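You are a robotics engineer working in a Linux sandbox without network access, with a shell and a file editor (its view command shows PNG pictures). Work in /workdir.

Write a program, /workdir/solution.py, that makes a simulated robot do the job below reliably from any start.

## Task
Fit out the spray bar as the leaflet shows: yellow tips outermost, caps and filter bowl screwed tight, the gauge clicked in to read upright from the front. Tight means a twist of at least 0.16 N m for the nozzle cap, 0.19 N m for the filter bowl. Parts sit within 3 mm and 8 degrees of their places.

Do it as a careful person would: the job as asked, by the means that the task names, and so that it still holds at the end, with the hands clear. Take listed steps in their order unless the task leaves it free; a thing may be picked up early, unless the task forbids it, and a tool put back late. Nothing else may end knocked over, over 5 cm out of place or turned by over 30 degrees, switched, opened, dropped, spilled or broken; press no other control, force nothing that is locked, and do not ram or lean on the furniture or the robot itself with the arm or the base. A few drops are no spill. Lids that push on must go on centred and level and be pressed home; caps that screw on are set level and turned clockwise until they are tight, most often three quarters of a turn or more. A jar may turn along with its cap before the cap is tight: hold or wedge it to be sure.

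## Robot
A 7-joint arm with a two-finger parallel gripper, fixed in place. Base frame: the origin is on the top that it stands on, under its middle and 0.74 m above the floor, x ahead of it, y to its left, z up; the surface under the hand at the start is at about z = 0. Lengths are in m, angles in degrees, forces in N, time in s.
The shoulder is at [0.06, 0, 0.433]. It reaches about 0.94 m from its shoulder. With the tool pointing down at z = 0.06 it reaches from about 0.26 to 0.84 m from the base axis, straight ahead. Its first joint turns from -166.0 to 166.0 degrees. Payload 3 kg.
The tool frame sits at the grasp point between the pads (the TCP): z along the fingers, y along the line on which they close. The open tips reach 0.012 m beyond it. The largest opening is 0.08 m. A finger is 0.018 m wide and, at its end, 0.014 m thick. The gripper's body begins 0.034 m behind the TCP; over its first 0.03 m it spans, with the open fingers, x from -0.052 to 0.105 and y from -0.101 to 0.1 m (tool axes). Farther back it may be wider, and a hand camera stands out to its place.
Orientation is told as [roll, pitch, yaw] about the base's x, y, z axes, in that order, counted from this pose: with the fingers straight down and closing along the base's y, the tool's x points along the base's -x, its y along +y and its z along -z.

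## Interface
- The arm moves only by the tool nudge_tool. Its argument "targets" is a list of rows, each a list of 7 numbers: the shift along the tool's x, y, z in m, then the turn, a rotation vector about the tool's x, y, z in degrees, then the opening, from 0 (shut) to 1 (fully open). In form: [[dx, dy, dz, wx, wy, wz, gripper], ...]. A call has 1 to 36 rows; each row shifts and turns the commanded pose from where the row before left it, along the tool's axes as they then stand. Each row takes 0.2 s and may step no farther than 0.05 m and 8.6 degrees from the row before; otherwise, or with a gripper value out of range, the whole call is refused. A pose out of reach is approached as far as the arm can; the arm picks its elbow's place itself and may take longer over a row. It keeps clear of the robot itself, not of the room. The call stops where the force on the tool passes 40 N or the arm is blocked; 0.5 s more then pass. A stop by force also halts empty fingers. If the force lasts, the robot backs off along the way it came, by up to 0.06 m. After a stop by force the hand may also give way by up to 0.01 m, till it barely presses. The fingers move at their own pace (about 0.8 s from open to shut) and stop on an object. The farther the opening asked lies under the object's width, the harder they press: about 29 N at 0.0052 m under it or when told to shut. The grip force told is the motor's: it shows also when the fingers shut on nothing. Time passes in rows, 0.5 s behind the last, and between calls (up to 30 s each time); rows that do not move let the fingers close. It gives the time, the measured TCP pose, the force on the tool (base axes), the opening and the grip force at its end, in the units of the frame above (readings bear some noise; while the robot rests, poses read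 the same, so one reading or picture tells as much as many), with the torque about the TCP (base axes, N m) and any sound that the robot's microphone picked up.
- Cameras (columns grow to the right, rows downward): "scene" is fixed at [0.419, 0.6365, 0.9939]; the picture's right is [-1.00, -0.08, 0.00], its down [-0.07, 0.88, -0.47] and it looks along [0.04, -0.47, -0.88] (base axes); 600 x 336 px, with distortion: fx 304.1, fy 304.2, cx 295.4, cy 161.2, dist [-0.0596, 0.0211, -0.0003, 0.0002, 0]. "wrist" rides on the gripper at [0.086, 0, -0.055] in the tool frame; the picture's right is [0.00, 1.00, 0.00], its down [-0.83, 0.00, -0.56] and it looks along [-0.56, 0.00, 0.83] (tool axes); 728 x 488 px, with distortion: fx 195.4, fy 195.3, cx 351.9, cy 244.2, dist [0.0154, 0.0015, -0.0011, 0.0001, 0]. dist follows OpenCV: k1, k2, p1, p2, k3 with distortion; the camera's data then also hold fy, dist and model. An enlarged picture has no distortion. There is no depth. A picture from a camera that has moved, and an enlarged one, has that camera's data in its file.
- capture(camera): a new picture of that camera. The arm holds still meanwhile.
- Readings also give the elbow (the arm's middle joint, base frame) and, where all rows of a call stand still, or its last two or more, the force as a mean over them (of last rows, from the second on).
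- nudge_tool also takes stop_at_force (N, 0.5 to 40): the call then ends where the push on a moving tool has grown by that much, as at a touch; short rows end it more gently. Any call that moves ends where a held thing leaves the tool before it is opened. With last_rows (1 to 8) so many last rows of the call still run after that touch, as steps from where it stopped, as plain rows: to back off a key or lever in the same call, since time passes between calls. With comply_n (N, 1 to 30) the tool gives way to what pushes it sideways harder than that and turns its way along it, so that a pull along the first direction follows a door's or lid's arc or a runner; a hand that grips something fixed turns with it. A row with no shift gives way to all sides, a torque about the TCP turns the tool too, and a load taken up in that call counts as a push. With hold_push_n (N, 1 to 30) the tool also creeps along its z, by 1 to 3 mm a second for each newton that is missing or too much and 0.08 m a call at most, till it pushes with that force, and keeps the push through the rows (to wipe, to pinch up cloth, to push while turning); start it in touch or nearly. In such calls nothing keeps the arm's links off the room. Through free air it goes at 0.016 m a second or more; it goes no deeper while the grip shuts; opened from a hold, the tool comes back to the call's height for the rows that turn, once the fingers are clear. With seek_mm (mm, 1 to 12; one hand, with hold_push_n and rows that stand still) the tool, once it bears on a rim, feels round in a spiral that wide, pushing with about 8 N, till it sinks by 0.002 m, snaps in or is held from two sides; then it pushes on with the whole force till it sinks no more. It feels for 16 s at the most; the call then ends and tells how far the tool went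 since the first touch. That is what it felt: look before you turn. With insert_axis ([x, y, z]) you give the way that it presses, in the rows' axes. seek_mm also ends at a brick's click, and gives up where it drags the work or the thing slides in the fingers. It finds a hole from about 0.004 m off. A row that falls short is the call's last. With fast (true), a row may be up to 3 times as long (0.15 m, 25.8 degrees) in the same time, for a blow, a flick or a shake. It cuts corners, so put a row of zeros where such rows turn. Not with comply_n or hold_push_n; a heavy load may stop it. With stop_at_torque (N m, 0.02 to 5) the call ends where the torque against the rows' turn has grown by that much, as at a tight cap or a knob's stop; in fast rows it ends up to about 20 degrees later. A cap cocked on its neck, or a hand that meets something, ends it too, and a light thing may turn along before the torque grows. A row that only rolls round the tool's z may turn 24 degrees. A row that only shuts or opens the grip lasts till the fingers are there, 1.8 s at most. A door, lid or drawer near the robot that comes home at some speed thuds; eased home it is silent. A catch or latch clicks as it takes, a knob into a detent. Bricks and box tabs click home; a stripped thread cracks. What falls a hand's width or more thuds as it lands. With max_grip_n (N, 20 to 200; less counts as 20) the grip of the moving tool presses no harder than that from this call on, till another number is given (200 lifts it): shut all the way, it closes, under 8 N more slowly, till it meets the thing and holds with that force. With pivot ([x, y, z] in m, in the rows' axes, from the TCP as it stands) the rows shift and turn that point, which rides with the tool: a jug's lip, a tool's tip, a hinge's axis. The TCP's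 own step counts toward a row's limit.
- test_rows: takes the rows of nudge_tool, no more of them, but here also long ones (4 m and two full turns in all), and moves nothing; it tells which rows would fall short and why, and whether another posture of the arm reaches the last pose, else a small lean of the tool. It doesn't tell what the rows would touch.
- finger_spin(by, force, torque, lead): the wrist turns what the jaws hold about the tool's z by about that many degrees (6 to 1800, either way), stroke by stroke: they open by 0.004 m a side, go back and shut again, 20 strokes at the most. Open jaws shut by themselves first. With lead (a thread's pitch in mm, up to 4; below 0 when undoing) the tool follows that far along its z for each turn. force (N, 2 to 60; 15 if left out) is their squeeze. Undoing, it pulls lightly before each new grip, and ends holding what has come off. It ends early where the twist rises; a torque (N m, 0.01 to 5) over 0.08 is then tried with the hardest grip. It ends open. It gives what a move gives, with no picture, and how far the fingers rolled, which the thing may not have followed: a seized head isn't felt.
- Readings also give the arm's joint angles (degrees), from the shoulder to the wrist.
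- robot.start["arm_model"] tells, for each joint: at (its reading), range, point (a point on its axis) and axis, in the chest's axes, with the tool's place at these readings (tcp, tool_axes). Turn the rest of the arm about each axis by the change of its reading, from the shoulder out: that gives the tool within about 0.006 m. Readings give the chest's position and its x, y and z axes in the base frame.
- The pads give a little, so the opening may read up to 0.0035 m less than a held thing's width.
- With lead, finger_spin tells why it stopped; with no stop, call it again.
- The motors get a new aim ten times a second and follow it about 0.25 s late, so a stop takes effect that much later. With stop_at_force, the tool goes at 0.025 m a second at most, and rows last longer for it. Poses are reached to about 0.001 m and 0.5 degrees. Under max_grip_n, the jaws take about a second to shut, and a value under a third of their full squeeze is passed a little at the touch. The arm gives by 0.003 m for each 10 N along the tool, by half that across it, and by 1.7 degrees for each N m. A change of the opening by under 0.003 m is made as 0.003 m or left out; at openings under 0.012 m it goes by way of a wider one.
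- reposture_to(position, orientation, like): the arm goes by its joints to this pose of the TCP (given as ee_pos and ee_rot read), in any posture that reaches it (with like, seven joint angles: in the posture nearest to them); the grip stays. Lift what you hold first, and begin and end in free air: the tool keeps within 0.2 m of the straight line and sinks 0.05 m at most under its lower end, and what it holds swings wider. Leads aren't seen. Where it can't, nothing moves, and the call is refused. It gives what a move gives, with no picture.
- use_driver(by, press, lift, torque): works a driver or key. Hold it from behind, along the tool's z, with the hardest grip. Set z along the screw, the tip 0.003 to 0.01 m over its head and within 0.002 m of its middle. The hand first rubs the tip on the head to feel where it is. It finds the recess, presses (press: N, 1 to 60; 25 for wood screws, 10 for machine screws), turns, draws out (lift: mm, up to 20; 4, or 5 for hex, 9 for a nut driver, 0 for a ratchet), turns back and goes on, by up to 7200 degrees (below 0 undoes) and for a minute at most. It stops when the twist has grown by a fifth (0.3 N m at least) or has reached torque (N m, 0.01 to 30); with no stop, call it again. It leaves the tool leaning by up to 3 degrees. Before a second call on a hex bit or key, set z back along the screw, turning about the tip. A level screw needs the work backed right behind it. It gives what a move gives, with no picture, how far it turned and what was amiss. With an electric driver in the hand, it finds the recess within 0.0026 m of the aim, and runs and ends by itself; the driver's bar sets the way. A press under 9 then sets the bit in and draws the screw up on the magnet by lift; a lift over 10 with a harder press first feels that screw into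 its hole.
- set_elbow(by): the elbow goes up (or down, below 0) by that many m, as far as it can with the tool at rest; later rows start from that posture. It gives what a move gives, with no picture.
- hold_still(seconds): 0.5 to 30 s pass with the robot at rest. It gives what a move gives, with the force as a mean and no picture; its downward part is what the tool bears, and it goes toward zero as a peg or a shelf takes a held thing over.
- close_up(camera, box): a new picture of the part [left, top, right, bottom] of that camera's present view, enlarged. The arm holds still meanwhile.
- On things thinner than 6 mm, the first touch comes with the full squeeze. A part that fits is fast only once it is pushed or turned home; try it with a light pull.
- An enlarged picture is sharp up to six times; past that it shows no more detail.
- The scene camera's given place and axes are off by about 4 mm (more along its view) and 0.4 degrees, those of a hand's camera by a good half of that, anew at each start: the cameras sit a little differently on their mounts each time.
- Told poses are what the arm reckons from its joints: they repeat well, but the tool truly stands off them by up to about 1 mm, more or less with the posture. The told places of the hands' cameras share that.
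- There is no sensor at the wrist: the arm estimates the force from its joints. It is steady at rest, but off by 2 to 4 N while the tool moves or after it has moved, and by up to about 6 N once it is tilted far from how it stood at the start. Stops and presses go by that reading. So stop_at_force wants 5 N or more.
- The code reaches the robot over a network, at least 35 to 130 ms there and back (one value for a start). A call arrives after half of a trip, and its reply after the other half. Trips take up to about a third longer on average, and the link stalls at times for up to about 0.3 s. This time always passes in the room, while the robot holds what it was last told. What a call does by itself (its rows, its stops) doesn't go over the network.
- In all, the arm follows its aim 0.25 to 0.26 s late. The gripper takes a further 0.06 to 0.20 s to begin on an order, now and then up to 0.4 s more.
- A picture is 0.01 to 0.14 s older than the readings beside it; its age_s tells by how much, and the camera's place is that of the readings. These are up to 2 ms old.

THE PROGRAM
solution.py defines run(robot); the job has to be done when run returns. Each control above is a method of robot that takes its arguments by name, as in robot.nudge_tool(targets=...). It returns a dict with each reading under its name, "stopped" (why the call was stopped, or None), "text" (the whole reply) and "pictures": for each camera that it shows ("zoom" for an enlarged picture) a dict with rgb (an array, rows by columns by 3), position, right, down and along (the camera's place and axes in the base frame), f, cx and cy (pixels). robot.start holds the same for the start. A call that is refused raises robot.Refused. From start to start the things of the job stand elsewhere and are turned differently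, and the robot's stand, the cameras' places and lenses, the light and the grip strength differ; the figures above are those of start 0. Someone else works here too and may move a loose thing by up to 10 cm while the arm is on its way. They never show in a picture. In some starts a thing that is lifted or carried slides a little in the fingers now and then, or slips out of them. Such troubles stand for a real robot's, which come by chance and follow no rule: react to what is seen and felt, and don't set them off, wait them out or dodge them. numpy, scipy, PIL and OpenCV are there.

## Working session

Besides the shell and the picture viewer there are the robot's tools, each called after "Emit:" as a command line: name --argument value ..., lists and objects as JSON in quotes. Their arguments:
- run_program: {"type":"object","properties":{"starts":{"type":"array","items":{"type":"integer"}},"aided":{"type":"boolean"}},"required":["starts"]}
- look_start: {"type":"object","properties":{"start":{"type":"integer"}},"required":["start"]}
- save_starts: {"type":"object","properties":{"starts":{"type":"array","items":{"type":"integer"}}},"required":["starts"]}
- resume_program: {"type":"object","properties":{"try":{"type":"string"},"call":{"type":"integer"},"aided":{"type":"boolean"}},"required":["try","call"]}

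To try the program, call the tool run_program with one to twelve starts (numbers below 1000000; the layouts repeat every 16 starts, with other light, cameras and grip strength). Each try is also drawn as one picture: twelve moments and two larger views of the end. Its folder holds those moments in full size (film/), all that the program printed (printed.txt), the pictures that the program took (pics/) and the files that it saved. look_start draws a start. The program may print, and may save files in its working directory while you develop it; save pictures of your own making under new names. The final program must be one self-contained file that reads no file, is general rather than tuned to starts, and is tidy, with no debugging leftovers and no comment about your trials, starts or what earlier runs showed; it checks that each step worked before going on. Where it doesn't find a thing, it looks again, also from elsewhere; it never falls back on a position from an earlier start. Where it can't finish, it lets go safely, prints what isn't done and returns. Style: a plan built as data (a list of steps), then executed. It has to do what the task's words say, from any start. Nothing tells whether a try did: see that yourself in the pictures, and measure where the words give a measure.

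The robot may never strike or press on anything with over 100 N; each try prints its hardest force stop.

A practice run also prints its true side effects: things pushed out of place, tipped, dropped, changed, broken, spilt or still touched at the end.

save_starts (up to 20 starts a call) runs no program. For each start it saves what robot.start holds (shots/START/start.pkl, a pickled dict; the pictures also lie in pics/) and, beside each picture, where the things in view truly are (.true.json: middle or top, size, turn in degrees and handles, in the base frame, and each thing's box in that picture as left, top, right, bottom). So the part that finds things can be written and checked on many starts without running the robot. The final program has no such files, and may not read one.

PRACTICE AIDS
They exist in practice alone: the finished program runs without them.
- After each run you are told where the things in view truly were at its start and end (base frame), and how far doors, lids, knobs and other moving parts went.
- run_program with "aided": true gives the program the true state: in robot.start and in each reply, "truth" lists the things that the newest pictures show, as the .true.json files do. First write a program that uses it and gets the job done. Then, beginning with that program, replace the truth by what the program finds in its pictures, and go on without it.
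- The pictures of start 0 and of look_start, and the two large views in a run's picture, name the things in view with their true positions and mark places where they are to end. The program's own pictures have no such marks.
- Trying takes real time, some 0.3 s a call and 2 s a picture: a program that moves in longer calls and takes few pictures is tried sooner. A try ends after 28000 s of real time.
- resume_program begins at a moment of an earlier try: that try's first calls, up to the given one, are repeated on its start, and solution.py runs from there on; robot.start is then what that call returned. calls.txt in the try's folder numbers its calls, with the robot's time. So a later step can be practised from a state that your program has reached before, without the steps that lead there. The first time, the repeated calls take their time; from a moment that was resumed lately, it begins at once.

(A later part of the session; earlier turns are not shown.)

```bash
cd /workdir && cat src/c_bench.py
```

```text
# ---------------------------------------------------------------- the parts and the bar

@dataclass(eq=False)
class Kind:
    """A kind of part. Heights are in m from its foot; entry and seat are heights of its foot above the bench."""
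    name: str
    count: int
    shape: Shape            # as seen loose
    colour: str             # the mask that shows it
    mark: float             # the height of what that mask shows
    width: float            # where it is gripped
    grip: float             # the height for the middle of the pads
    lowest: float           # the pads stay above this height
    entry: float            # where it begins to overlap what it goes onto
    seat: float             # where it belongs
    guide: tuple            # the shape of what it goes onto, and the height of that
    held: Shape = None      # as seen in the hand, if that differs
    fitted: Shape = None    # as seen on the bar, if that differs
    tilts: tuple = (0,)     # how far its axis rises when it lies on its side
    squeeze: float = 0.     # the opening that holds it
    torque: float = 0.      # the twist to screw it on with
    push: float = 7.        # the force to seat it with
    slack: float = 0.       # how far it may tilt when it is let go on the bench
    play: float = 0.0006    # how far it may seem to shift in the fingers without having slid

    def __post_init__(self):
        self.held, self.fitted = self.held or self.shape, self.fitted or self.shape
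        self.waist = self.shape.z[np.abs(2 * self.shape.r - self.width) < 0.0006][[0, -1]]


STRAINER_HEAD = [(10.5, 24, 1), (10.5, 32, 1), (5.2, 32, 1), (5.2, 41, 1), (3.9, 43, 1), (0, 43, 1)]
TIP_OUTLINE = [(0, 0, 0), (10.5, 0, 1), (10.5, 3.1, 1), (9.7, 4, 1), (7.8, 4, 1), (7.8, 17.6, 1), (4.9, 22, 1), (2.5, 22, 1),
               (0, 22, 0)]
SEAL_OUTLINE = [(0, 0, 0), (9.9, 0, 1), (10.5, 0.6, 1), (10.5, 3.4, 1), (9.9, 4, 1)]
ELEMENT_HEAD = [(13, 42, 0), (13, 54.5, 1), (11.6, 56, 1), (0, 56, 1)]
PORT_BORE, NECK_BORE, COUPLER_BORE = (disc(7.05), 0.0735), (disc(13.6), 0.0590), (disc(5.3), 0.0650)
BARE_STRAINER = Shape('red', [(0, 24, 0), *STRAINER_HEAD])
SEALED_STRAINER = Shape('red', [(0, 24, 0), *STRAINER_HEAD[:2], (10.5, 35.4, 0), (9.9, 36, 0), (5.2, 36, 0), *STRAINER_HEAD[3:]])
COVERED_STRAINER = Shape('red', [(0, 24, 0), *STRAINER_HEAD[:2], (10.5, 40, 0), (0, 40, 0)])
STANDING_ELEMENT = Shape('green', [(0, 20, 0), (13, 20, 0), *ELEMENT_HEAD], 0.08)

STRAINER = Kind('strainer', 4, Shape('red', [(0, 0, 0), (5.5, 0, 1), (6.5, 1.5, 1), (6.5, 6.2, 1), (6.5, 20, 0), (6.5, 24, 1),
                                             *STRAINER_HEAD]),
                'red', mark=0.031, width=0.021, grip=0.0335, lowest=0.025, entry=0.074, seat=0.050, guide=PORT_BORE,
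                fitted=BARE_STRAINER, tilts=(10,))
SEAL = Kind('seal', 4, Shape('dark', [*SEAL_OUTLINE, (0, 4, 1)], 0.25),
            'black', mark=0.003, width=0.021, grip=0.005, lowest=-0.002, entry=0.093, seat=0.082, guide=(BARE_STRAINER, 0.050),
            held=Shape('dark', [(5.7, 0, 0), *SEAL_OUTLINE[1:], (5.7, 4, 1), (5.7, 0, 1)], 0.25),
            fitted=Shape('dark', [*SEAL_OUTLINE, (5.2, 4, 1), (5.2, 9, 0), (3.9, 11, 0), (0, 11, 0)]), tilts=(), squeeze=0.0195)
YELLOW_TIP, BLUE_TIP = (
    Kind(f'{colour} tip', 2, Shape(colour, TIP_OUTLINE, flanks=False), colour, mark=0.010, width=0.0156, grip=0.014,
         lowest=0.0054, entry=0.093, seat=0.086, guide=(SEALED_STRAINER, 0.050), tilts=(-10,), slack=22)
    for colour in ('yellow', 'blue'))
CAP = Kind('cap', 4, Shape('dark', [(0, 0, 0), (16.4, 0, 1), (17.05, 2, 1), (17.05, 24.3, 1), (16.6, 25, 1), (16.6, 27, 1),
                                    (15.8, 28, 1), (0, 28, 1)]),
           'black', mark=0.020, width=0.034, grip=0.017, lowest=0.005, entry=0.108, seat=0.0655, guide=(COVERED_STRAINER, 0.050),
           torque=0.28, slack=22, play=0.001)
ELEMENT = Kind('filter element', 1, Shape('green', [(0, 0, 0), (11.6, 0, 1), (13, 1.5, 1), (13, 14, 1), *ELEMENT_HEAD], 0.08),
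               'green', mark=0.050, width=0.026, grip=0.046, lowest=0.036, entry=0.060, seat=0.044, guide=NECK_BORE,
               fitted=STANDING_ELEMENT)
BOWL = Kind('filter bowl', 1, Shape('pale', [(0, 0, 0), (23.4, 0, 1), (23.4, 17.2, 1), (21.3, 17.2, 1), (21.2, 55.6, 1),
                                             (17.2, 60, 1), (13.9, 61, 1), (0, 61, 1)], 0.06),
            'pale', mark=0.025, width=0.0425, grip=0.040, lowest=0.025, entry=0.100, seat=0.0515, guide=(STANDING_ELEMENT, 0.044),
            tilts=(-3,), torque=0.32, slack=10, play=0.0016)
GAUGE = Kind('gauge', 1, Dial('dark', [(0, 0, 0), (5, 0, 0), (5, 26, 0), (25, 26, 0), (25, 48, 0), (0, 48, 0)]),
             'pale', mark=0.048, width=0.050, grip=0.039, lowest=0.028, entry=0.066, seat=0.048, guide=COUPLER_BORE,
             tilts=(), push=26.)
KINDS = (STRAINER, SEAL, YELLOW_TIP, BLUE_TIP, CAP, ELEMENT, GAUGE, BOWL)

# The bar's frame: from the filter neck along the bar, and away from its label. Sockets: place, radius, top, bore.
SOCKETS = {'neck': (0., 0.018, 0.060, NECK_BORE), 'coupler': (0.337, 0.011, 0.066, COUPLER_BORE),
           **{f'port {k + 1}': (0.0745 + 0.065 * k, 0.015, 0.074, PORT_BORE) for k in range(4)}}
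PEG_HEIGHT, GAUGE_STAND_HEIGHT = 0.015, 0.007


def patch(xs, ys, height=0.):
    return lattice(xs, ys, [height])


def rim(length, width):
    """Points round a rectangle on the bench."""
    return np.vstack([patch(np.linspace(-0.45, 0.45, 12) * length, [-width / 2, width / 2]),
                      patch([-length / 2, length / 2], np.linspace(-0.4, 0.4, 5) * width)])


# What the fixed things look like from above: points of one height each, their mask, and how much they count.
BAR_LOOK = [(patch(np.linspace(-0.015, 0.32, 14), [-0.01, 0.01], 0.045), 'grey', 1.),
            (rim(0.416, 0.072) + (0.164, 0, 0), 'other', 1.),
            (rim(0.448, 0.104) + (0.164, 0, 0), 'bench', 1.),
            (patch([0.33, 0.337, 0.344], [-0.007, 0, 0.007], 0.06), 'yellow', 0.5)]
TRAY_LOOK = [(rim(0.19, 0.093), 'pale', 1.), (rim(0.218, 0.121), 'bench', 1.)]
LEAFLET_LOOK = [(patch(np.linspace(-0.205, 0.205, 24), [0.005, 0.03]), 'other', 1.),
                (patch(np.linspace(-0.2, 0.2, 24), [-0.005, -0.02]), 'bench', 1.),
                (patch([-0.23, -0.215, 0.215, 0.23], [0.005, 0.015]), 'bench', 0.3)]


class Overview:
    """The masks of several views, laid out on level planes."""
    CELL, CORNER, CELLS = 0.004, np.array([-0.6, -1.1]), np.array([450, 550])

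    def __init__(self, views, tint):
        self.views, self.masks, self.planes = views, [sort_pixels(view, tint) for view in views], {}
        self.places = lattice(*map(np.arange, self.CELLS)) * self.CELL + self.CORNER

    def plane(self, colour, height):
        """Bench is what any view shows as bench; another colour has to show in all views."""
        if (colour, height) not in self.planes:
            points = np.c_[self.places, np.full(len(self.places), height)]
            seen, shown = np.zeros((2, len(points)))
            for view, masks in zip(self.views, self.masks):
                pixels = view.project(points)
                free = ~view.cover([box.grown(0.002) for box in view.blockers + ROBOT_BODY[:2]])
                visible = ndimage.map_coordinates(free, pixels.T[::-1], order=0) & (view.camera.inner(points)[:, 2] > 0.05)
                seen += visible
                shown += visible * sample(np.float32(masks[colour]), pixels)
            plane = np.minimum(shown, 1) if colour == 'bench' else shown / np.maximum(seen, 1)
            self.planes[colour, height] = np.float32(plane).reshape(self.CELLS)
        return self.planes[colour, height]

    def scores(self, look, places, heading):
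        total = 0.
        for points, colour, weight in look:
            cells = (places[:, None] + (points @ turn(UP * heading).T)[:, :2] - self.CORNER) / self.CELL
            total += weight * cv2.remap(self.plane(colour, points[0, 2]), np.float32(cells[..., ::-1]), None,
                                        cv2.INTER_LINEAR).mean(1)
        return total / sum(weight for _, _, weight in look)

    def match(self, look, places, headings):
        """The frame on the bench where a look fits best, and how well."""
        for _ in range(2):
            scores = np.array([self.scores(look, places, heading) for heading in headings])
            row, column = np.unravel_index(scores.argmax(), scores.shape)
            place, heading = places[column], headings[row]
            places, headings = place + lattice(*[np.arange(-12, 13, 2) * MM] * 2), heading + np.arange(-3, 3.1, 0.5)
        return Frame.on_bench(*place, heading), scores.max()

    def where(self, colour, height, stride=2):
        """The places that show a colour."""
        shown = self.plane(colour, height)[::stride, ::stride] > 0.6
        return self.places.reshape(*self.CELLS, 2)[::stride, ::stride][shown]

    def bench_top(self):
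        """The bench's top as a flat box."""
        green = cv2.morphologyEx(np.uint8(self.plane('bench', 0.) > 0.6), cv2.MORPH_OPEN, np.ones((5, 5)))
        labels, _ = ndimage.label(cv2.dilate(green, np.ones((7, 7))))
        largest = (labels == np.bincount(labels[labels > 0]).argmax()) & (green > 0)
        middle, size, heading = cv2.minAreaRect(np.float32(self.places[largest.ravel()]))
        return Box(Frame.on_bench(*middle, heading), np.r_[size, 0] / -2 - UP * 0.1, np.r_[size, 0] / 2)


# ---------------------------------------------------------------- what stands where

@dataclass(eq=False)
class Thing:
    kind: Kind
    pose: Pose
    socket: str = None

    @property
    def solid(self):
        return Cylinder(self.pose, self.kind.shape.radius, self.kind.shape.height)

    @property
    def shape(self):
        return self.kind.fitted if self.socket else self.kind.shape

    def settle(self):
        """Raises a pose that was measured as sunk into the bench."""
        self.pose = Pose(self.pose.foot - UP * min(self.kind.shape.lowest_point(self.pose), 0), self.pose.axis)


class Bench:
    """The fixed things, the loose parts and the parts on the bar."""

    def __init__(self, views):
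        self.tint = bench_tint(views)
        overview = Overview(views, self.tint)
        self.top = overview.bench_top()
        places = overview.where('grey', 0.045)
        places = places[self.holds(places)]
        if not len(places):
            raise Trouble('the spray bar was not found')
        self.bar, bar_score = overview.match(BAR_LOOK, places, np.arange(0, 360, 3))
        heading = bearing(self.bar.axes[:, 0])
        around = self.bar.outer(patch(np.arange(-0.45, 0.65, 0.008), np.arange(-0.3, 0.3, 0.008)))[:, :2]
        tray, tray_score = overview.match(TRAY_LOOK, around, heading + np.arange(-90, 90, 6))
        behind = self.bar.outer(patch(np.arange(-0.3, 0.6, 0.008), np.arange(0.06, 0.33, 0.008)))[:, :2]
        leaflet, leaflet_score = overview.match(LEAFLET_LOOK, behind, heading + np.arange(-30, 31, 3))
        if min(bar_score, tray_score, leaflet_score) < 0.7:
            raise Trouble('the spray bar, the tray or the leaflet was not found')
        self.tray = Box(tray, (-0.102, -0.053, 0), (0.102, 0.053, 0.005))
        self.leaflet = [Box(leaflet @ Frame(np.zeros(3), turn([-30, 0, 0])), (-0.215, -0.003, 0), (0.215, 0.008, 0.31)),
                        Box(leaflet, (-0.215, 0, 0), (0.215, 0.196, 0.003))]
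        self.loose, self.fitted, self.stands = [], [], []

    def holds(self, places, margin=0.):
        """Which places lie on the bench's top."""
        return (np.abs(self.top.frame.inner(np.c_[places, 0 * places[:, 0]]))[:, :2] < self.top.high[:2] - margin).all(1)

    def socket(self, name, height=0.):
        return Pose(self.bar.outer([SOCKETS[name][0], 0, height]), UP)

    def bar_solids(self):
        return [Box(self.bar, (-0.051, -0.043, 0), (0.379, 0.043, 0.005)),
                Box(self.bar, (-0.05, -0.022, 0), (0.357, 0.021, 0.046))] + \
               [Cylinder(self.socket(name), radius, top) for name, (_, radius, top, _) in SOCKETS.items()]

    def walls(self):
        """Walls are taken to stand at every edge of the bench but the robot's."""
        robot = self.top.frame.inner(np.zeros(3))
        sides = sorted(np.vstack([np.eye(3)[:2], -np.eye(3)[:2]]), key=lambda side: np.abs(side) @ self.top.high - side @ robot)
        return [Box(self.top.frame.shifted(self.top.frame.axes @ side * (np.abs(side) @ self.top.high + 2)), [-2] * 3, [2] * 3)
                for side in sides[1:]]

    def obstacles(self, but=None):
        """Everything that stands on or round the bench, but what shares the axis of a given pose."""
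        solids = [*self.bar_solids(), *self.stands, *(thing.solid for thing in self.loose + self.fitted)]
        if but is not None:
            solids = [solid for solid in solids
                      if isinstance(solid, Box) or np.linalg.norm((solid.pose.foot - but.foot)[:2]) > 0.005]
        if but is None or not self.in_tray(but.foot):
            solids.append(Box(self.tray.frame, (-0.08, -0.04, 0), (0.08, 0.04, 0.018)))
        return [*solids, *self.leaflet, self.tray, *self.walls(), *ROBOT_BODY]

    def in_tray(self, point):
        return self.tray.distance(point * (1, 1, 0)) < 0.003

    def screens(self, eye, point, radius, but=None):
        """What may stand in the way of a look at a ball round a point."""
        return [solid for solid in self.obstacles(but or Pose(point, UP)) if solid.hides(eye, point[None], radius)]

    def align_bar(self, sightings):
        """Lays the bar's frame through the sockets that were seen, given as (name, place)."""
        along = np.array([SOCKETS[name][0] for name, _ in sightings])
        if len(along) < 3 or np.ptp(along) < 0.12:
            raise Trouble('the sockets of the spray bar were not found')
        places = np.array([place[:2] for _, place in sightings])
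        heading = bearing((along - along.mean()) @ places)
        self.bar = Frame.on_bench(*np.median(places - along[:, None] * level(heading)[:2], 0), heading)

    def resting_poses(self, kind, point):
        """The ways a part may rest with its mark over a point: first upright, then upside down and on its side."""
        floor = 0.
        if kind is SEAL and self.in_tray(point):
            floor = PEG_HEIGHT
        elif kind is GAUGE:
            floor = GAUGE_STAND_HEIGHT
        axes = [UP] + [-UP] * bool(kind.tilts)
        axes += [level(heading) * np.cos(np.radians(tilt)) + UP * np.sin(np.radians(tilt))
                 for tilt in kind.tilts for heading in range(0, 360, 15)]
        poses = [Pose(point - axis * kind.mark, axis) for axis in axes]
        return [Pose(pose.foot + UP * (floor - kind.shape.lowest_point(pose)), pose.axis) for pose in poses]

    def identify(self, kind, view, pixel, span):
        """The best pose of a part whose mark lies at a pixel, and its quality."""
        shape, found = kind.shape, []
        for pose in self.resting_poses(kind, view.point_at(pixel, kind.mark + PEG_HEIGHT * (kind is SEAL))):
            mark = pose.at(kind.mark)
            pose, score = shape.search(Pose(pose.foot + view.point_at(pixel, mark[2]) - mark, pose.axis), view, span)
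            found.append((score, pose))
            if len(found) == 1:
                best = shape.fit(pose, view, (0.004, 0.004, 0.002))
                if best[1] > 0.85:
                    return best
        for _, pose in sorted(found[1:], key=lambda entry: -entry[0])[:3]:
            pose, quality = shape.fit(pose, view, (0.004, 0.004, 0.001), (3, 3, 10) if pose.is_lying else (0, 0, 0))
            if quality > best[1] + 0.08:
                best = pose, quality - 0.08
        return best

    def missing(self, kind):
        return kind.count - sum(thing.kind is kind for thing in self.loose + self.fitted)

    def notice(self, view, zoom, but=None):
        """Brings the list of loose parts up to date with a whole picture; zoom gives enlarged views of it."""
        masks = sort_pixels(view, self.tint)
        screens = view.cover([box.grown(0.003) for box in (*view.blockers, *ROBOT_BODY[:2], *self.leaflet)])
        bar = self.bar_solids()
        for kind in KINDS:
            neutral = kind.colour in ('black', 'pale')
            hidden = screens | view.cover(bar[:1] * neutral + [bar[1].grown(0.002)] + bar[2:], -0.005 if neutral else kind.mark)
            hidden |= view.cover([self.tray.grown(0.008)] * (kind.colour == 'pale'))
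            mask = ndimage.binary_fill_holes(masks[kind.colour]) & ~hidden
            doubtful = [thing for thing in self.loose
                        if thing.kind is kind and thing is not but and self.looks_amiss(thing, view, hidden)]
            self.loose = [thing for thing in self.loose if thing not in doubtful]
            self.find_new(kind, view, zoom, mask)
            for thing in doubtful:
                spot = view.cover([thing.solid])
                if self.missing(kind) and self.is_vacant(thing.pose.at(kind.mark)) and (spot & mask).sum() > 0.1 * spot.sum():
                    self.loose.append(thing)

    def looks_amiss(self, thing, view, hidden):
        """Whether a part's place is in plain view, but the part doesn't show there."""
        shape, spot = thing.shape, view.cover([thing.solid])
        others = view.cover([other.solid for other in self.loose + self.fitted if other is not thing])
        if not view.shows(thing.solid.skin(1)).all() or (spot & (hidden | others)).sum() > 0.2 * spot.sum() \
                or np.linalg.norm(thing.pose.foot - view.camera.origin) > 0.4:
            return False
        return shape.likeness(shape.search(thing.pose, view, 0.006)[0], view) < 0.55

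    def is_vacant(self, point):
        return all(np.linalg.norm(point - thing.pose.at(thing.kind.mark)) > 0.014 for thing in self.loose)

    def find_new(self, kind, view, zoom, mask):
        """Looks closely at the blobs of a mask that no known part accounts for."""
        size = min(kind.shape.radius, 0.015)
        for _ in range(12):
            if not self.missing(kind):
                return
            known = [Cylinder(Pose(thing.pose.at(-0.004), thing.pose.axis), thing.kind.shape.radius + 0.004, thing.kind.shape.height + 0.008)
                     for thing in self.loose + self.fitted if thing.kind.colour == kind.colour or kind.colour in ('black', 'pale')]
            mask = mask & ~view.cover(known + self.stands)
            depth = ndimage.gaussian_filter(ndimage.distance_transform_edt(mask), 1)
            peaks = np.argwhere((depth == ndimage.maximum_filter(depth, 7)) & (depth > 0.9))[:, ::-1]
            points = np.array([view.point_at(peak, kind.mark) for peak in peaks]).reshape(-1, 3)
            sizes = (depth[peaks[:, 1], peaks[:, 0]] + 0.7) / np.array([view.pixels_per_metre(point) for point in points])
            likely = np.flatnonzero(self.holds(points[:, :2], 0.008) & (sizes > 0.45 * size) & (sizes < 2.2 * kind.shape.radius))
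            if not len(likely):
                return
            index = likely[sizes[likely].argmax()]
            close = zoom(points[index], 0.06 + 1.5 * kind.shape.height)
            close.blockers += self.screens(close.camera.origin, points[index], kind.shape.height)
            pose, quality = self.identify(kind, close, close.project(points[index]), 0.014)
            if quality > 0.55 and self.is_vacant(pose.at(kind.mark)):
                self.loose.append(Thing(kind, pose))
                if kind is GAUGE and not self.stands:
                    self.stands.append(Cylinder(Pose(pose.foot * (1, 1, 0), UP), 0.034, 0.005))
                    self.stands.append(Cylinder(Pose(pose.foot * (1, 1, 0), UP), 0.011, 0.028))
            spot = view.cover([Cylinder(Pose(points[index] - UP * size, UP), 1.3 * size, 2 * size)])
            mask = mask & ~spot
```

```bash
cd /workdir && cat src/d_arm.py src/e_plan.py
```

```text
# ---------------------------------------------------------------- the arm

class Kinematics:
    """The arm's model, for many postures at once."""

    def __init__(self, start):
        model = start['arm_model']
        chest = Frame(np.array(start['chest position']), np.array(start['chest axes']).T)
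        self.rest = np.array(model['at'])
        self.low, self.high = np.array(model['range']).T
        self.points, self.hinges = chest.outer(model['point']), unit(np.array(model['axis']) @ chest.axes.T)
        self.tool = chest @ Frame(np.array(model['tcp']), Rotation.from_matrix(np.array(model['tool_axes']).T).as_matrix())
        self.shoulder = self.points[1]

    def forward(self, postures):
        """TCP, tool axes, and a point and the axis of each joint."""
        rotation, shift = np.tile(np.eye(3), (len(postures), 1, 1)), np.zeros((len(postures), 3))
        points, hinges = [], []
        for point, hinge, angle in zip(self.points, self.hinges, (postures - self.rest).T):
            points.append(rotation @ point + shift)
            hinges.append(rotation @ hinge)
            rotation = rotation @ turn(angle[:, None] * hinge)
            shift = points[-1] - rotation @ point
        return rotation @ self.tool.origin + shift, rotation @ self.tool.axes, np.stack(points, 1), np.stack(hinges, 1)

    def frames(self, postures):
        return list(map(Frame, *self.forward(postures)[:2]))

    def inverse(self, origins, axes, postures, margin=3.):
        """Postures near the given ones that reach the poses, and which of them do."""
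        for _ in range(30):
            tcp, now, points, hinges = self.forward(postures)
            twist = Rotation.from_matrix(axes @ now.transpose(0, 2, 1)).as_rotvec()
            error = np.hstack([origins - tcp, 0.3 * twist])
            slopes = np.concatenate([np.cross(hinges, tcp[:, None] - points), 0.3 * hinges], 2)
            for _ in range(2):
                normal = slopes.transpose(0, 2, 1) @ slopes + 2e-4 * np.eye(6)
                step = np.degrees(slopes @ np.linalg.solve(normal, error[..., None]))[..., 0]
                stuck = ((postures <= self.low + margin) & (step < 0)) | ((postures >= self.high - margin) & (step > 0))
                slopes = slopes * ~stuck[..., None]
            step *= np.minimum(1, 20 / (np.abs(step).max(1, keepdims=True) + 1e-9))
            postures = np.clip(postures + step, self.low + margin, self.high - margin)
        return postures, np.linalg.norm(error, axis=1) < 3e-4

    def seeds(self, origins, axes):
        """First guesses for each pose: the plain posture, and the wrist swung to either side."""
        azimuth = bearing(origins - self.shoulder)
        heading = bearing(axes[:, :, 1]) - 90
        guesses = []
        for swing in ((0, 0, 0, 0), (-28, 9, -95, 77), (28, -9, 95, -77), (25, -39, -55, 45), (-25, 39, 55, -45)):
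            roll = (azimuth - heading + swing[3] + 225) % 360 - 225
            guesses.append(np.stack([azimuth + swing[0], 30 + 0 * roll, swing[1] + 0 * roll, 135 + 0 * roll,
                                     swing[2] + 0 * roll, 15 + 0 * roll, roll], 1))
        return np.clip(np.stack(guesses, 1), self.low, self.high)

    def link_clearance(self, postures, obstacles):
        """How far the links from the elbow to the flange stay from the obstacles."""
        tcp, axes, points, _ = self.forward(postures)
        elbow, wrist, pointing = points[:, 3], points[:, 4], axes[:, :, 2]
        balls = [(elbow + (wrist - elbow) * share, radius)
                 for share, radius in ((0, 0.09), (0.25, 0.08), (0.5, 0.08), (0.75, 0.085), (1, 0.075))]
        balls += [(tcp - pointing * back, radius) for back, radius in ((0.13, 0.047), (0.17, 0.05), (0.21, 0.055), (0.25, 0.05))]
        centres = np.stack([centre for centre, _ in balls], 1)
        return (clearance(centres, obstacles) - [radius for _, radius in balls]).min(1)


class Arm:
    """Moves the tool and takes pictures. The rows of a move add up on the commanded pose, which aim follows."""

    def __init__(self, robot):
        self.robot, self.model = robot, Kinematics(robot.start)
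        self.heard, self.lost_hold = '', False
        self.read(robot.start)
        self.aim, self.opening = self.tool, min(self.gap, 0.08)
        self.lens = robot.start['pictures']['wrist']
        self.told_mount = self.mount = self.tool.inverse() @ self.told_camera(self.lens)

    def read(self, reply):
        self.reply = reply
        axes = Rotation.from_euler('xyz', reply['ee_rot'], degrees=True).as_matrix() @ TOOL_DOWN
        self.tool = Frame(np.array(reply['ee_pos']), axes)
        self.posture, self.gap = np.array(reply['joint angles']), reply['finger_gap']
        self.heard += str(reply.get('heard') or '')
        self.lost_hold |= 'left the tool' in str(reply['stopped'])
        return reply['stopped']

    def call(self, control, **arguments):
        """Runs a control that leaves the tool wherever it ends."""
        stopped = self.read(getattr(self.robot, control)(**arguments))
        self.aim = self.tool
        return stopped

    def move(self, goal, step=0.03, opening=None, rest=0, **options):
        """Moves the tool along a straight line. Gives the reason if it was stopped."""
        if opening is not None:
            self.opening = opening
        shift = goal.origin - self.aim.origin
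        twist = Rotation.from_matrix(self.aim.axes.T @ goal.axes).as_rotvec(degrees=True)
        count = int(max(1, np.ceil(np.linalg.norm(shift) / step), np.ceil(np.linalg.norm(twist) / 6)))
        grip = float(np.clip(self.opening / 0.08, 0, 1))
        rows = [[*(shift / count @ self.aim.axes @ turn(twist * k / count)).tolist(), *(twist / count).tolist(), grip]
                for k in range(count)] + [[0.] * 6 + [grip]] * rest
        for first in range(0, len(rows), 36):
            stopped = self.read(self.robot.nudge_tool(targets=rows[first:first + 36], **options))
            if stopped:
                self.aim = self.tool
                return stopped
        strayed = np.linalg.norm(self.tool.origin - goal.origin) > 1.3 * MM
        self.aim = self.tool if strayed else goal
        return None

    def reach(self, goal, step=0.03):
        """A move through free air that has to arrive."""
        for _ in range(3):
            stopped = self.move(goal, step)
            if stopped and 'left the tool' not in stopped:
                raise Trouble(f'the arm was stopped ({stopped})')
            if self.aim is goal:
                return
        if np.linalg.norm(self.tool.origin - goal.origin) > 3 * MM:
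            raise Trouble('the arm fell short')

    def set_opening(self, opening, **options):
        self.move(self.aim, opening=opening, **options)

    def swing(self, goal, posture, splits=4):
        """Goes to a pose by the joints; in halves, if the whole is refused."""
        angles = Rotation.from_matrix(goal.axes @ TOOL_DOWN).as_euler('xyz', degrees=True)
        try:
            stopped = self.call('reposture_to', position=goal.origin.tolist(), orientation=angles.tolist(),
                                like=posture.tolist())
        except self.robot.Refused as refusal:
            if not splits:
                raise Trouble(f'the arm refused a move ({refusal})') from None
            halfway = (self.posture + posture) / 2
            self.swing(self.model.frames(halfway[None])[0], halfway, splits - 1)
            return self.swing(goal, posture, splits - 1)
        if stopped or np.linalg.norm(self.tool.origin - goal.origin) > 5 * MM:
            raise Trouble(f'the arm did not arrive ({stopped})')
        self.aim = goal

    @staticmethod
    def told_camera(picture):
        axes = np.stack([picture['right'], picture['down'], picture['along']], 1)
        return Frame(np.array(picture['position']), Rotation.from_matrix(axes).as_matrix())

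    def picture(self, point=None, width=None):
        """The wrist camera's whole picture, or one enlarged to show that width around a point."""
        self.read(self.robot.hold_still(seconds=0.5))
        if point is None:
            return self.robot.capture(camera='wrist')['pictures']['wrist']
        whole = View(self.lens, self.tool @ self.mount)
        zoom = np.clip(whole.size[1] / (width * whole.pixels_per_metre(point)), 1.2, 6)
        half = whole.size / zoom / 2
        middle = np.clip(whole.project(point), half, whole.size - half)
        box = [int(edge) for edge in (*(middle - half), *(middle + half))]
        return self.robot.close_up(camera='wrist', box=box)['pictures']['zoom']

    def blockers(self, tool):
        return [Box(tool @ box.frame, box.low, box.high) for box in finger_boxes(self.gap) + HAND_BODY[:1]]

    def look(self, point=None, width=None):
        picture = self.picture(point, width)
        tool = self.told_camera(picture) @ self.told_mount.inverse()
        view = View(picture, tool @ self.mount, self.blockers(tool))
        view.tool = tool
        return view

    def calibrate(self, pictures, views):
        """Finds the camera's true place from pictures of the open fingers, and corrects the views taken so far."""
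        mount, quality = fit_mount(pictures, self.told_mount)
        if quality < 0.5:
            raise Trouble('the fingers were not seen clearly')
        self.mount = mount
        for view in views:
            view.camera = view.tool @ mount



# ---------------------------------------------------------------- planning

HEADINGS, LEANS = np.arange(0, 360, 10), np.arange(-90, 71, 10)
TRAVEL_LAYER = Box(BASE, (-2, -2, -1), (2, 2, 0.048))


def hand_points(gap, pitch):
    """Points on the hand's body and on its fingers, in the tool frame."""
    return (np.vstack([box.skin(pitch) for box in HAND_BODY]),
            np.vstack([box.skin(pitch / 2) for box in finger_boxes(gap)]))


def room(origins, axes, points, obstacles, floor=0.):
    """For each pose of the tool: how far the points that ride with it stay from the obstacles, if over the floor."""
    nearest, span = np.full(len(origins), 0.05), np.linalg.norm(points, axis=1).max()
    placed = points @ axes.transpose(0, 2, 1) + origins[:, None]
    for obstacle in obstacles:
        near = (obstacle.distance(origins) < span + nearest) & (nearest > floor)
        if near.any():
            nearest[near] = np.minimum(nearest[near], obstacle.distance(placed[near]).min(1))
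    return nearest


def pad_reach(direction):
    """How far a pad reaches from its middle along a direction of the tool frame."""
    return np.abs(direction[..., ::2]) @ PAD_HALF[::2]


def grasp_frame(kind, pose, axes):
    """The tool's frame for holding a part with given tool axes, with the pads clear of the bench."""
    middle = pose.at(max(kind.grip, kind.lowest + pad_reach(pose.axis @ axes)))
    middle[2] = max(middle[2], 0.0012 + pad_reach(axes[2]))
    return Frame(middle - axes @ PAD_MIDDLE, axes)


def bite(thing, origins, axes):
    """For each pose of the tool: how far inside both pads the part's waist comes to lie."""
    kind, pose = thing.kind, thing.pose
    aside = unit(axes[:, :, 1] - (axes[:, :, 1] @ pose.axis)[:, None] * pose.axis) * kind.width / 2
    line = pose.at(np.linspace(*kind.waist, 12)[:, None])
    depths = [PAD_HALF - np.abs((line + (side * aside - origins)[:, None]) @ axes - PAD_MIDDLE) for side in (-1, 1)]
    return np.min(depths, -1).max(-1).min(0)


def opening_for(kind, askew=False):
    return 2 * kind.shape.radius + 0.011 + 0.006 * askew


def between_pads(held):
    """The pose, in the tool frame, into which the closing fingers bring a part."""
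    return Pose(held.foot * (1, 0, 1), unit(held.axis * (1, 0, 1)))


def upright_lean(held):
    """The tool's lean at which a held part stands upright."""
    return np.degrees(np.arctan2(-held.axis[0], -held.axis[2]))


def upright_axes(held, heading):
    """Tool axes near a heading with which a held part stands upright."""
    axes = tool_axes(heading, upright_lean(held))
    return turn(np.degrees(np.cross(axes @ held.axis, UP))) @ axes


@dataclass
class Way:
    """How the hand gets to a goal: it hovers in a posture, goes straight to a point over the goal, then down."""
    goal: Frame
    lift: np.ndarray
    hover: np.ndarray
    posture: np.ndarray
    cost: float
    index: int
    askew: bool = False

    @property
    def heading(self):
        return bearing(self.goal.axes[:, 1]) - 90


class Planner:
    def __init__(self, arm, bench):
        self.arm, self.bench, self.model = arm, bench, arm.model
        self.chance = np.random.default_rng(0)

    def clearances(self, origins, axes, lifts, hovers, gap, obstacles, load=None):
        """The least room that the hand, and its load above the goal, have along each way."""
        body, fingers = hand_points(gap, 0.014)
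        least = np.full(len(origins), 0.05)
        for shift, loaded in ((0 * lifts, False), (lifts, False), *((lifts + (hovers - lifts) * k / 4, True) for k in range(1, 5))):
            free = least > 0
            if free.any():
                at, turned = (origins + shift)[free], axes[free]
                riders = np.vstack([fingers, load]) if loaded and load is not None else fingers
                least[free] = np.minimum(least[free], np.minimum(room(at, turned, body, [self.bench.top] + obstacles),
                                                                 room(at, turned, riders, obstacles)))
        return least

    def posture_costs(self, postures):
        margin = np.minimum(postures - self.model.low, self.model.high - postures)
        stretched = np.maximum(62 - postures[:, 3], 0)
        return (np.maximum(14 - margin, 0) ** 2).sum(1) / 100 + (stretched / 14) ** 2 + np.abs(postures[:, [2, 4]]).sum(1) / 200

    def solve(self, origins, axes, postures, obstacles):
        """Postures near the given ones for poses of the tool, and their costs: infinite where they won't do."""
        postures, reached = self.model.inverse(origins, axes, postures)
        links = self.model.link_clearance(postures, [self.bench.top] + obstacles)
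        costs = self.posture_costs(postures) + np.maximum(1 - links / 0.03, 0)
        return postures, np.where(reached & (links > 0.003) & (postures[:, 3] > 28), costs, np.inf)

    def postures(self, origins, axes, obstacles, floor=0.):
        """The postures for those poses of the tool that leave room for the hand: the pose's index, posture and cost."""
        indices = np.flatnonzero(room(origins, axes, hand_points(0, 0.06)[0], [self.bench.top] + obstacles, floor) > floor)
        if not len(indices):
            return indices, np.zeros((0, 7)), np.zeros(0)
        seeds = self.model.seeds(origins[indices], axes[indices])
        indices = np.repeat(indices, seeds.shape[1])
        postures, costs = self.solve(origins[indices], axes[indices], seeds.reshape(-1, 7), obstacles)
        return tuple(array[np.isfinite(costs)] for array in (indices, postures, costs))

    def ways(self, goals, lift, rise, gap, obstacles, load=None, peek=0.):
        """The free ways to the goals, best first. The hand hovers by rise over a goal and by peek beyond it,
        or back along the fingers, and comes down the last stretch by lift."""
        origins, axes = np.array([goal.origin for goal in goals]), np.array([goal.axes for goal in goals])
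        indices, postures, costs = self.postures(origins, axes, obstacles)
        options = []
        for index in np.unique(indices):
            _, across, along = axes[index].T
            if abs(across[2]) < 0.1:
                options.append((index, UP * rise + np.cross(across, UP) * peek))
            if 0.4 < -along[2] < 0.99 and not peek:
                options.append((index, UP * lift + along * (rise - lift) / along[2]))
        if not options:
            return []
        chosen, hovers = map(np.array, zip(*options))
        spare = self.clearances(origins[chosen], axes[chosen], UP * lift + 0 * hovers, hovers, gap, obstacles, load)
        option, row = np.nonzero((chosen[:, None] == indices) & (spare[:, None] > 0.0015))
        if not len(row):
            return []
        indices, hovers, spare = chosen[option], hovers[option], spare[option]
        postures, hover_costs = self.solve(origins[indices] + hovers, axes[indices], postures[row], obstacles)
        aside = np.abs((bearing(axes[indices, :, 1]) - bearing(origins[indices] - self.model.shoulder) + 90) % 360 - 180)
        costs = np.maximum(costs[row], hover_costs) + 3 * np.maximum(1 - spare / 0.012, 0) ** 2 + aside / 500 + np.hypot(*hovers[:, :2].T)
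        found = {}
        for k in np.argsort(costs)[:np.isfinite(costs).sum()]:
            found.setdefault(indices[k], Way(goals[indices[k]], UP * lift, hovers[k], postures[k], costs[k], indices[k]))
        return list(found.values())

    def approaches(self, thing, goals, obstacles, askew=False):
        """The ways to the goals, from where the fingers hover well over a loose part."""
        rise = max(0.084, thing.solid.skin(1)[:, 2].max() + 0.035) - np.median([goal.origin[2] for goal in goals])
        rise = max(rise, 0.072 - min(thing.pose.foot[2], 0.015))
        lift = {GAUGE: 0.024, SEAL: 0.01}.get(thing.kind, 0. if askew else 0.004)
        return self.ways(goals, lift, rise, opening_for(thing.kind, askew), obstacles)

    def grasps(self, thing):
        """The ways to take hold of a loose part with the pads square to it."""
        kind, pose = thing.kind, thing.pose
        if pose.is_lying:
            turns = lattice(bearing(pose.axis) + np.array([0, 180]), np.arange(-60, 41, 4))
        else:
            turns = lattice(HEADINGS, np.arange(-60, 41, 10))
        goals = [grasp_frame(kind, pose, tool_axes(*angles)) for angles in turns]
        body, _ = hand_points(0, 0.014)
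        goals = [goal for goal in goals if thing.solid.distance(goal.outer(body)).min() > 0.003]
        return self.approaches(thing, goals, self.bench.obstacles(pose))

    def pinches(self, thing):
        """The ways to get a part out of a tight corner, with the hand askew to it. Heading, lean, roll and
        the part's place on the pads are varied round those that leave the most room and hold it best."""
        thing.settle()
        kind, pose, ways = thing.kind, thing.pose, []
        obstacles = self.bench.obstacles(pose)
        trials = lattice(np.arange(0, 360, 8), np.arange(-66, 41, 6), np.arange(-32, 33, 8), [0], [0], [0])
        for spread in (1, 0.8, 0.6, 0.45, 0.3, 0.2, 0.15, 0):
            axes = turn(trials[:, :1] * UP) @ turn(trials[:, 1:2] * (0, -1, 0)) @ TOOL_DOWN @ turn(trials[:, 2:3] * (1, 0, 0))
            origins = pose.at(kind.waist.mean()) - axes @ PAD_MIDDLE + trials[:, 3:]
            skews, bites = np.abs(axes[:, :, 1] @ pose.axis), bite(thing, origins, axes)
            rows = np.flatnonzero((skews < 0.6) & (bites > 0.003))
            indices, _, costs = self.postures(origins[rows], axes[rows], obstacles, -0.02)
            strain = np.full(len(trials), np.inf)
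            np.minimum.at(strain, rows[indices], costs)
            rows = np.flatnonzero(np.isfinite(strain))
            if not len(rows):
                return []
            points = np.vstack(hand_points(opening_for(kind, True), 0.005 + 0.012 * spread))
            spare = np.minimum(room(origins[rows], axes[rows], points, [self.bench.top, thing.solid, *obstacles], -0.02), 0.008)
            flaws = (0.004 * skews[rows] - spare - 0.4 * np.minimum(bites[rows], 0.006)) / MM + 0.3 * strain[rows]
            best = np.argsort(flaws)[:40]
            rows, flaws, spare = rows[best], flaws[best], spare[best]
            if spread < 0.5:
                ways += [replace(way, askew=True, cost=way.cost + flaws[way.index]) for way in
                         self.approaches(thing, list(map(Frame, origins[rows], axes[rows])), obstacles, True) if spare[way.index] > 0.001]
            changes = self.chance.normal(0, spread, (25, len(rows), 6)) * (4, 4, 4, 0.003, 0.003, 0.003)
            trials = np.vstack([trials[rows], *(trials[rows] + changes)])
        return ways

    def placings(self, kind, socket, goals, load=None, peek=0.):
        """The ways to bring a part to its socket with the tool at one of the goals."""
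        way_in = kind.entry - kind.seat
        return self.ways(goals, way_in + 0.004, way_in + 0.016, opening_for(kind),
                         self.bench.obstacles(self.bench.socket(socket)), load, peek)

    def free_spots(self, kind, near):
        """Places on the bench where a part can stand and be taken from straight above, the handiest first."""
        spots = patch(np.arange(-0.3, 0.8, 0.02), np.arange(-0.7, 0.7, 0.02))
        reach = np.linalg.norm((spots - self.model.shoulder)[:, :2], axis=1)
        spots = spots[self.bench.holds(spots[:, :2], 0.08) & (reach > 0.31) & (reach < 0.66)]
        obstacles = self.bench.obstacles()
        low = clearance(spots + UP * 0.01, obstacles) - kind.shape.radius
        high = clearance(spots + UP * 0.09, [*self.bench.leaflet, *self.bench.walls(), *ROBOT_BODY])
        costs = np.linalg.norm(spots - near, axis=1) + 8 * np.maximum(0.08 - low, 0) + 4 * np.maximum(0.16 - high, 0)
        chosen = []
        for spot in spots[np.argsort(costs)][np.sort(costs) < 1.2]:
            if len(chosen) < 8 and all(np.linalg.norm(spot - other) > 0.06 for other in chosen):
                chosen.append(spot)
        return chosen

    def route(self, posture, load=None):
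        """Postures that lead from the arm's to the given one on free straight lines of the joints."""
        points = np.vstack([*hand_points(self.arm.gap, 0.03), *([] if load is None else [load])])
        obstacles = self.bench.obstacles()

        def spare(postures):
            tcp, axes, _, _ = self.model.forward(postures)
            return tcp, np.minimum(room(tcp, axes, points, obstacles + [TRAVEL_LAYER]),
                                   self.model.link_clearance(postures, obstacles + [self.bench.top]))

        ends = np.array([self.arm.posture, posture])
        end_points, end_room = spare(ends)

        def is_free(postures):
            tcp, free = spare(postures)
            needed = (end_room - 0.003 + 0.15 * np.linalg.norm(tcp[:, None] - end_points, axis=2)).min(1)
            return free > np.minimum(needed, 0.02)

        nodes = self.waypoints(ends)
        nodes = np.vstack([ends, nodes[is_free(nodes)]])
        steps = np.abs(nodes[:, None] - nodes) * (1, 1.5, 1, 1.5, 0.5, 0.5, 0.2)
        lengths, checked = np.linalg.norm(steps, axis=2) + 15, set()
        while True:
            total, before = dijkstra(lengths, indices=1, return_predecessors=True)
            if np.isinf(total[0]):
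                raise Trouble('the arm has no free route')
            path = [0]
            while path[-1] != 1:
                path.append(before[path[-1]])
            for a, b in set(zip(path, path[1:])) - checked:
                count = int(np.abs(nodes[a] - nodes[b]).max() / 2) + 3
                if not is_free(np.linspace(nodes[a], nodes[b], count)).all():
                    lengths[a, b] = lengths[b, a] = np.inf
                    break
                checked.add((a, b))
            else:
                return nodes[path[1:]]

    def waypoints(self, ends):
        """Postures above two given ones and between them."""
        tcp, axes, _, _ = self.model.forward(ends)
        raised = [self.model.inverse(tcp + UP * rise, axes, ends) for rise in (0.025, 0.06, 0.12, 0.2)]
        high = self.model.seeds(tcp, axes)[:, 0] * (1, 0, 0, 0, 0, 0, 1) + (0, -12, 0, 132, 0, 56, 0)
        blends = [np.linspace(*(ends + (high - ends) * share), 4) for share in (0.06, 0.12, 0.2, 0.35, 0.6, 1)]
        return np.vstack([postures[reached] for postures, reached in raised] + blends)
```

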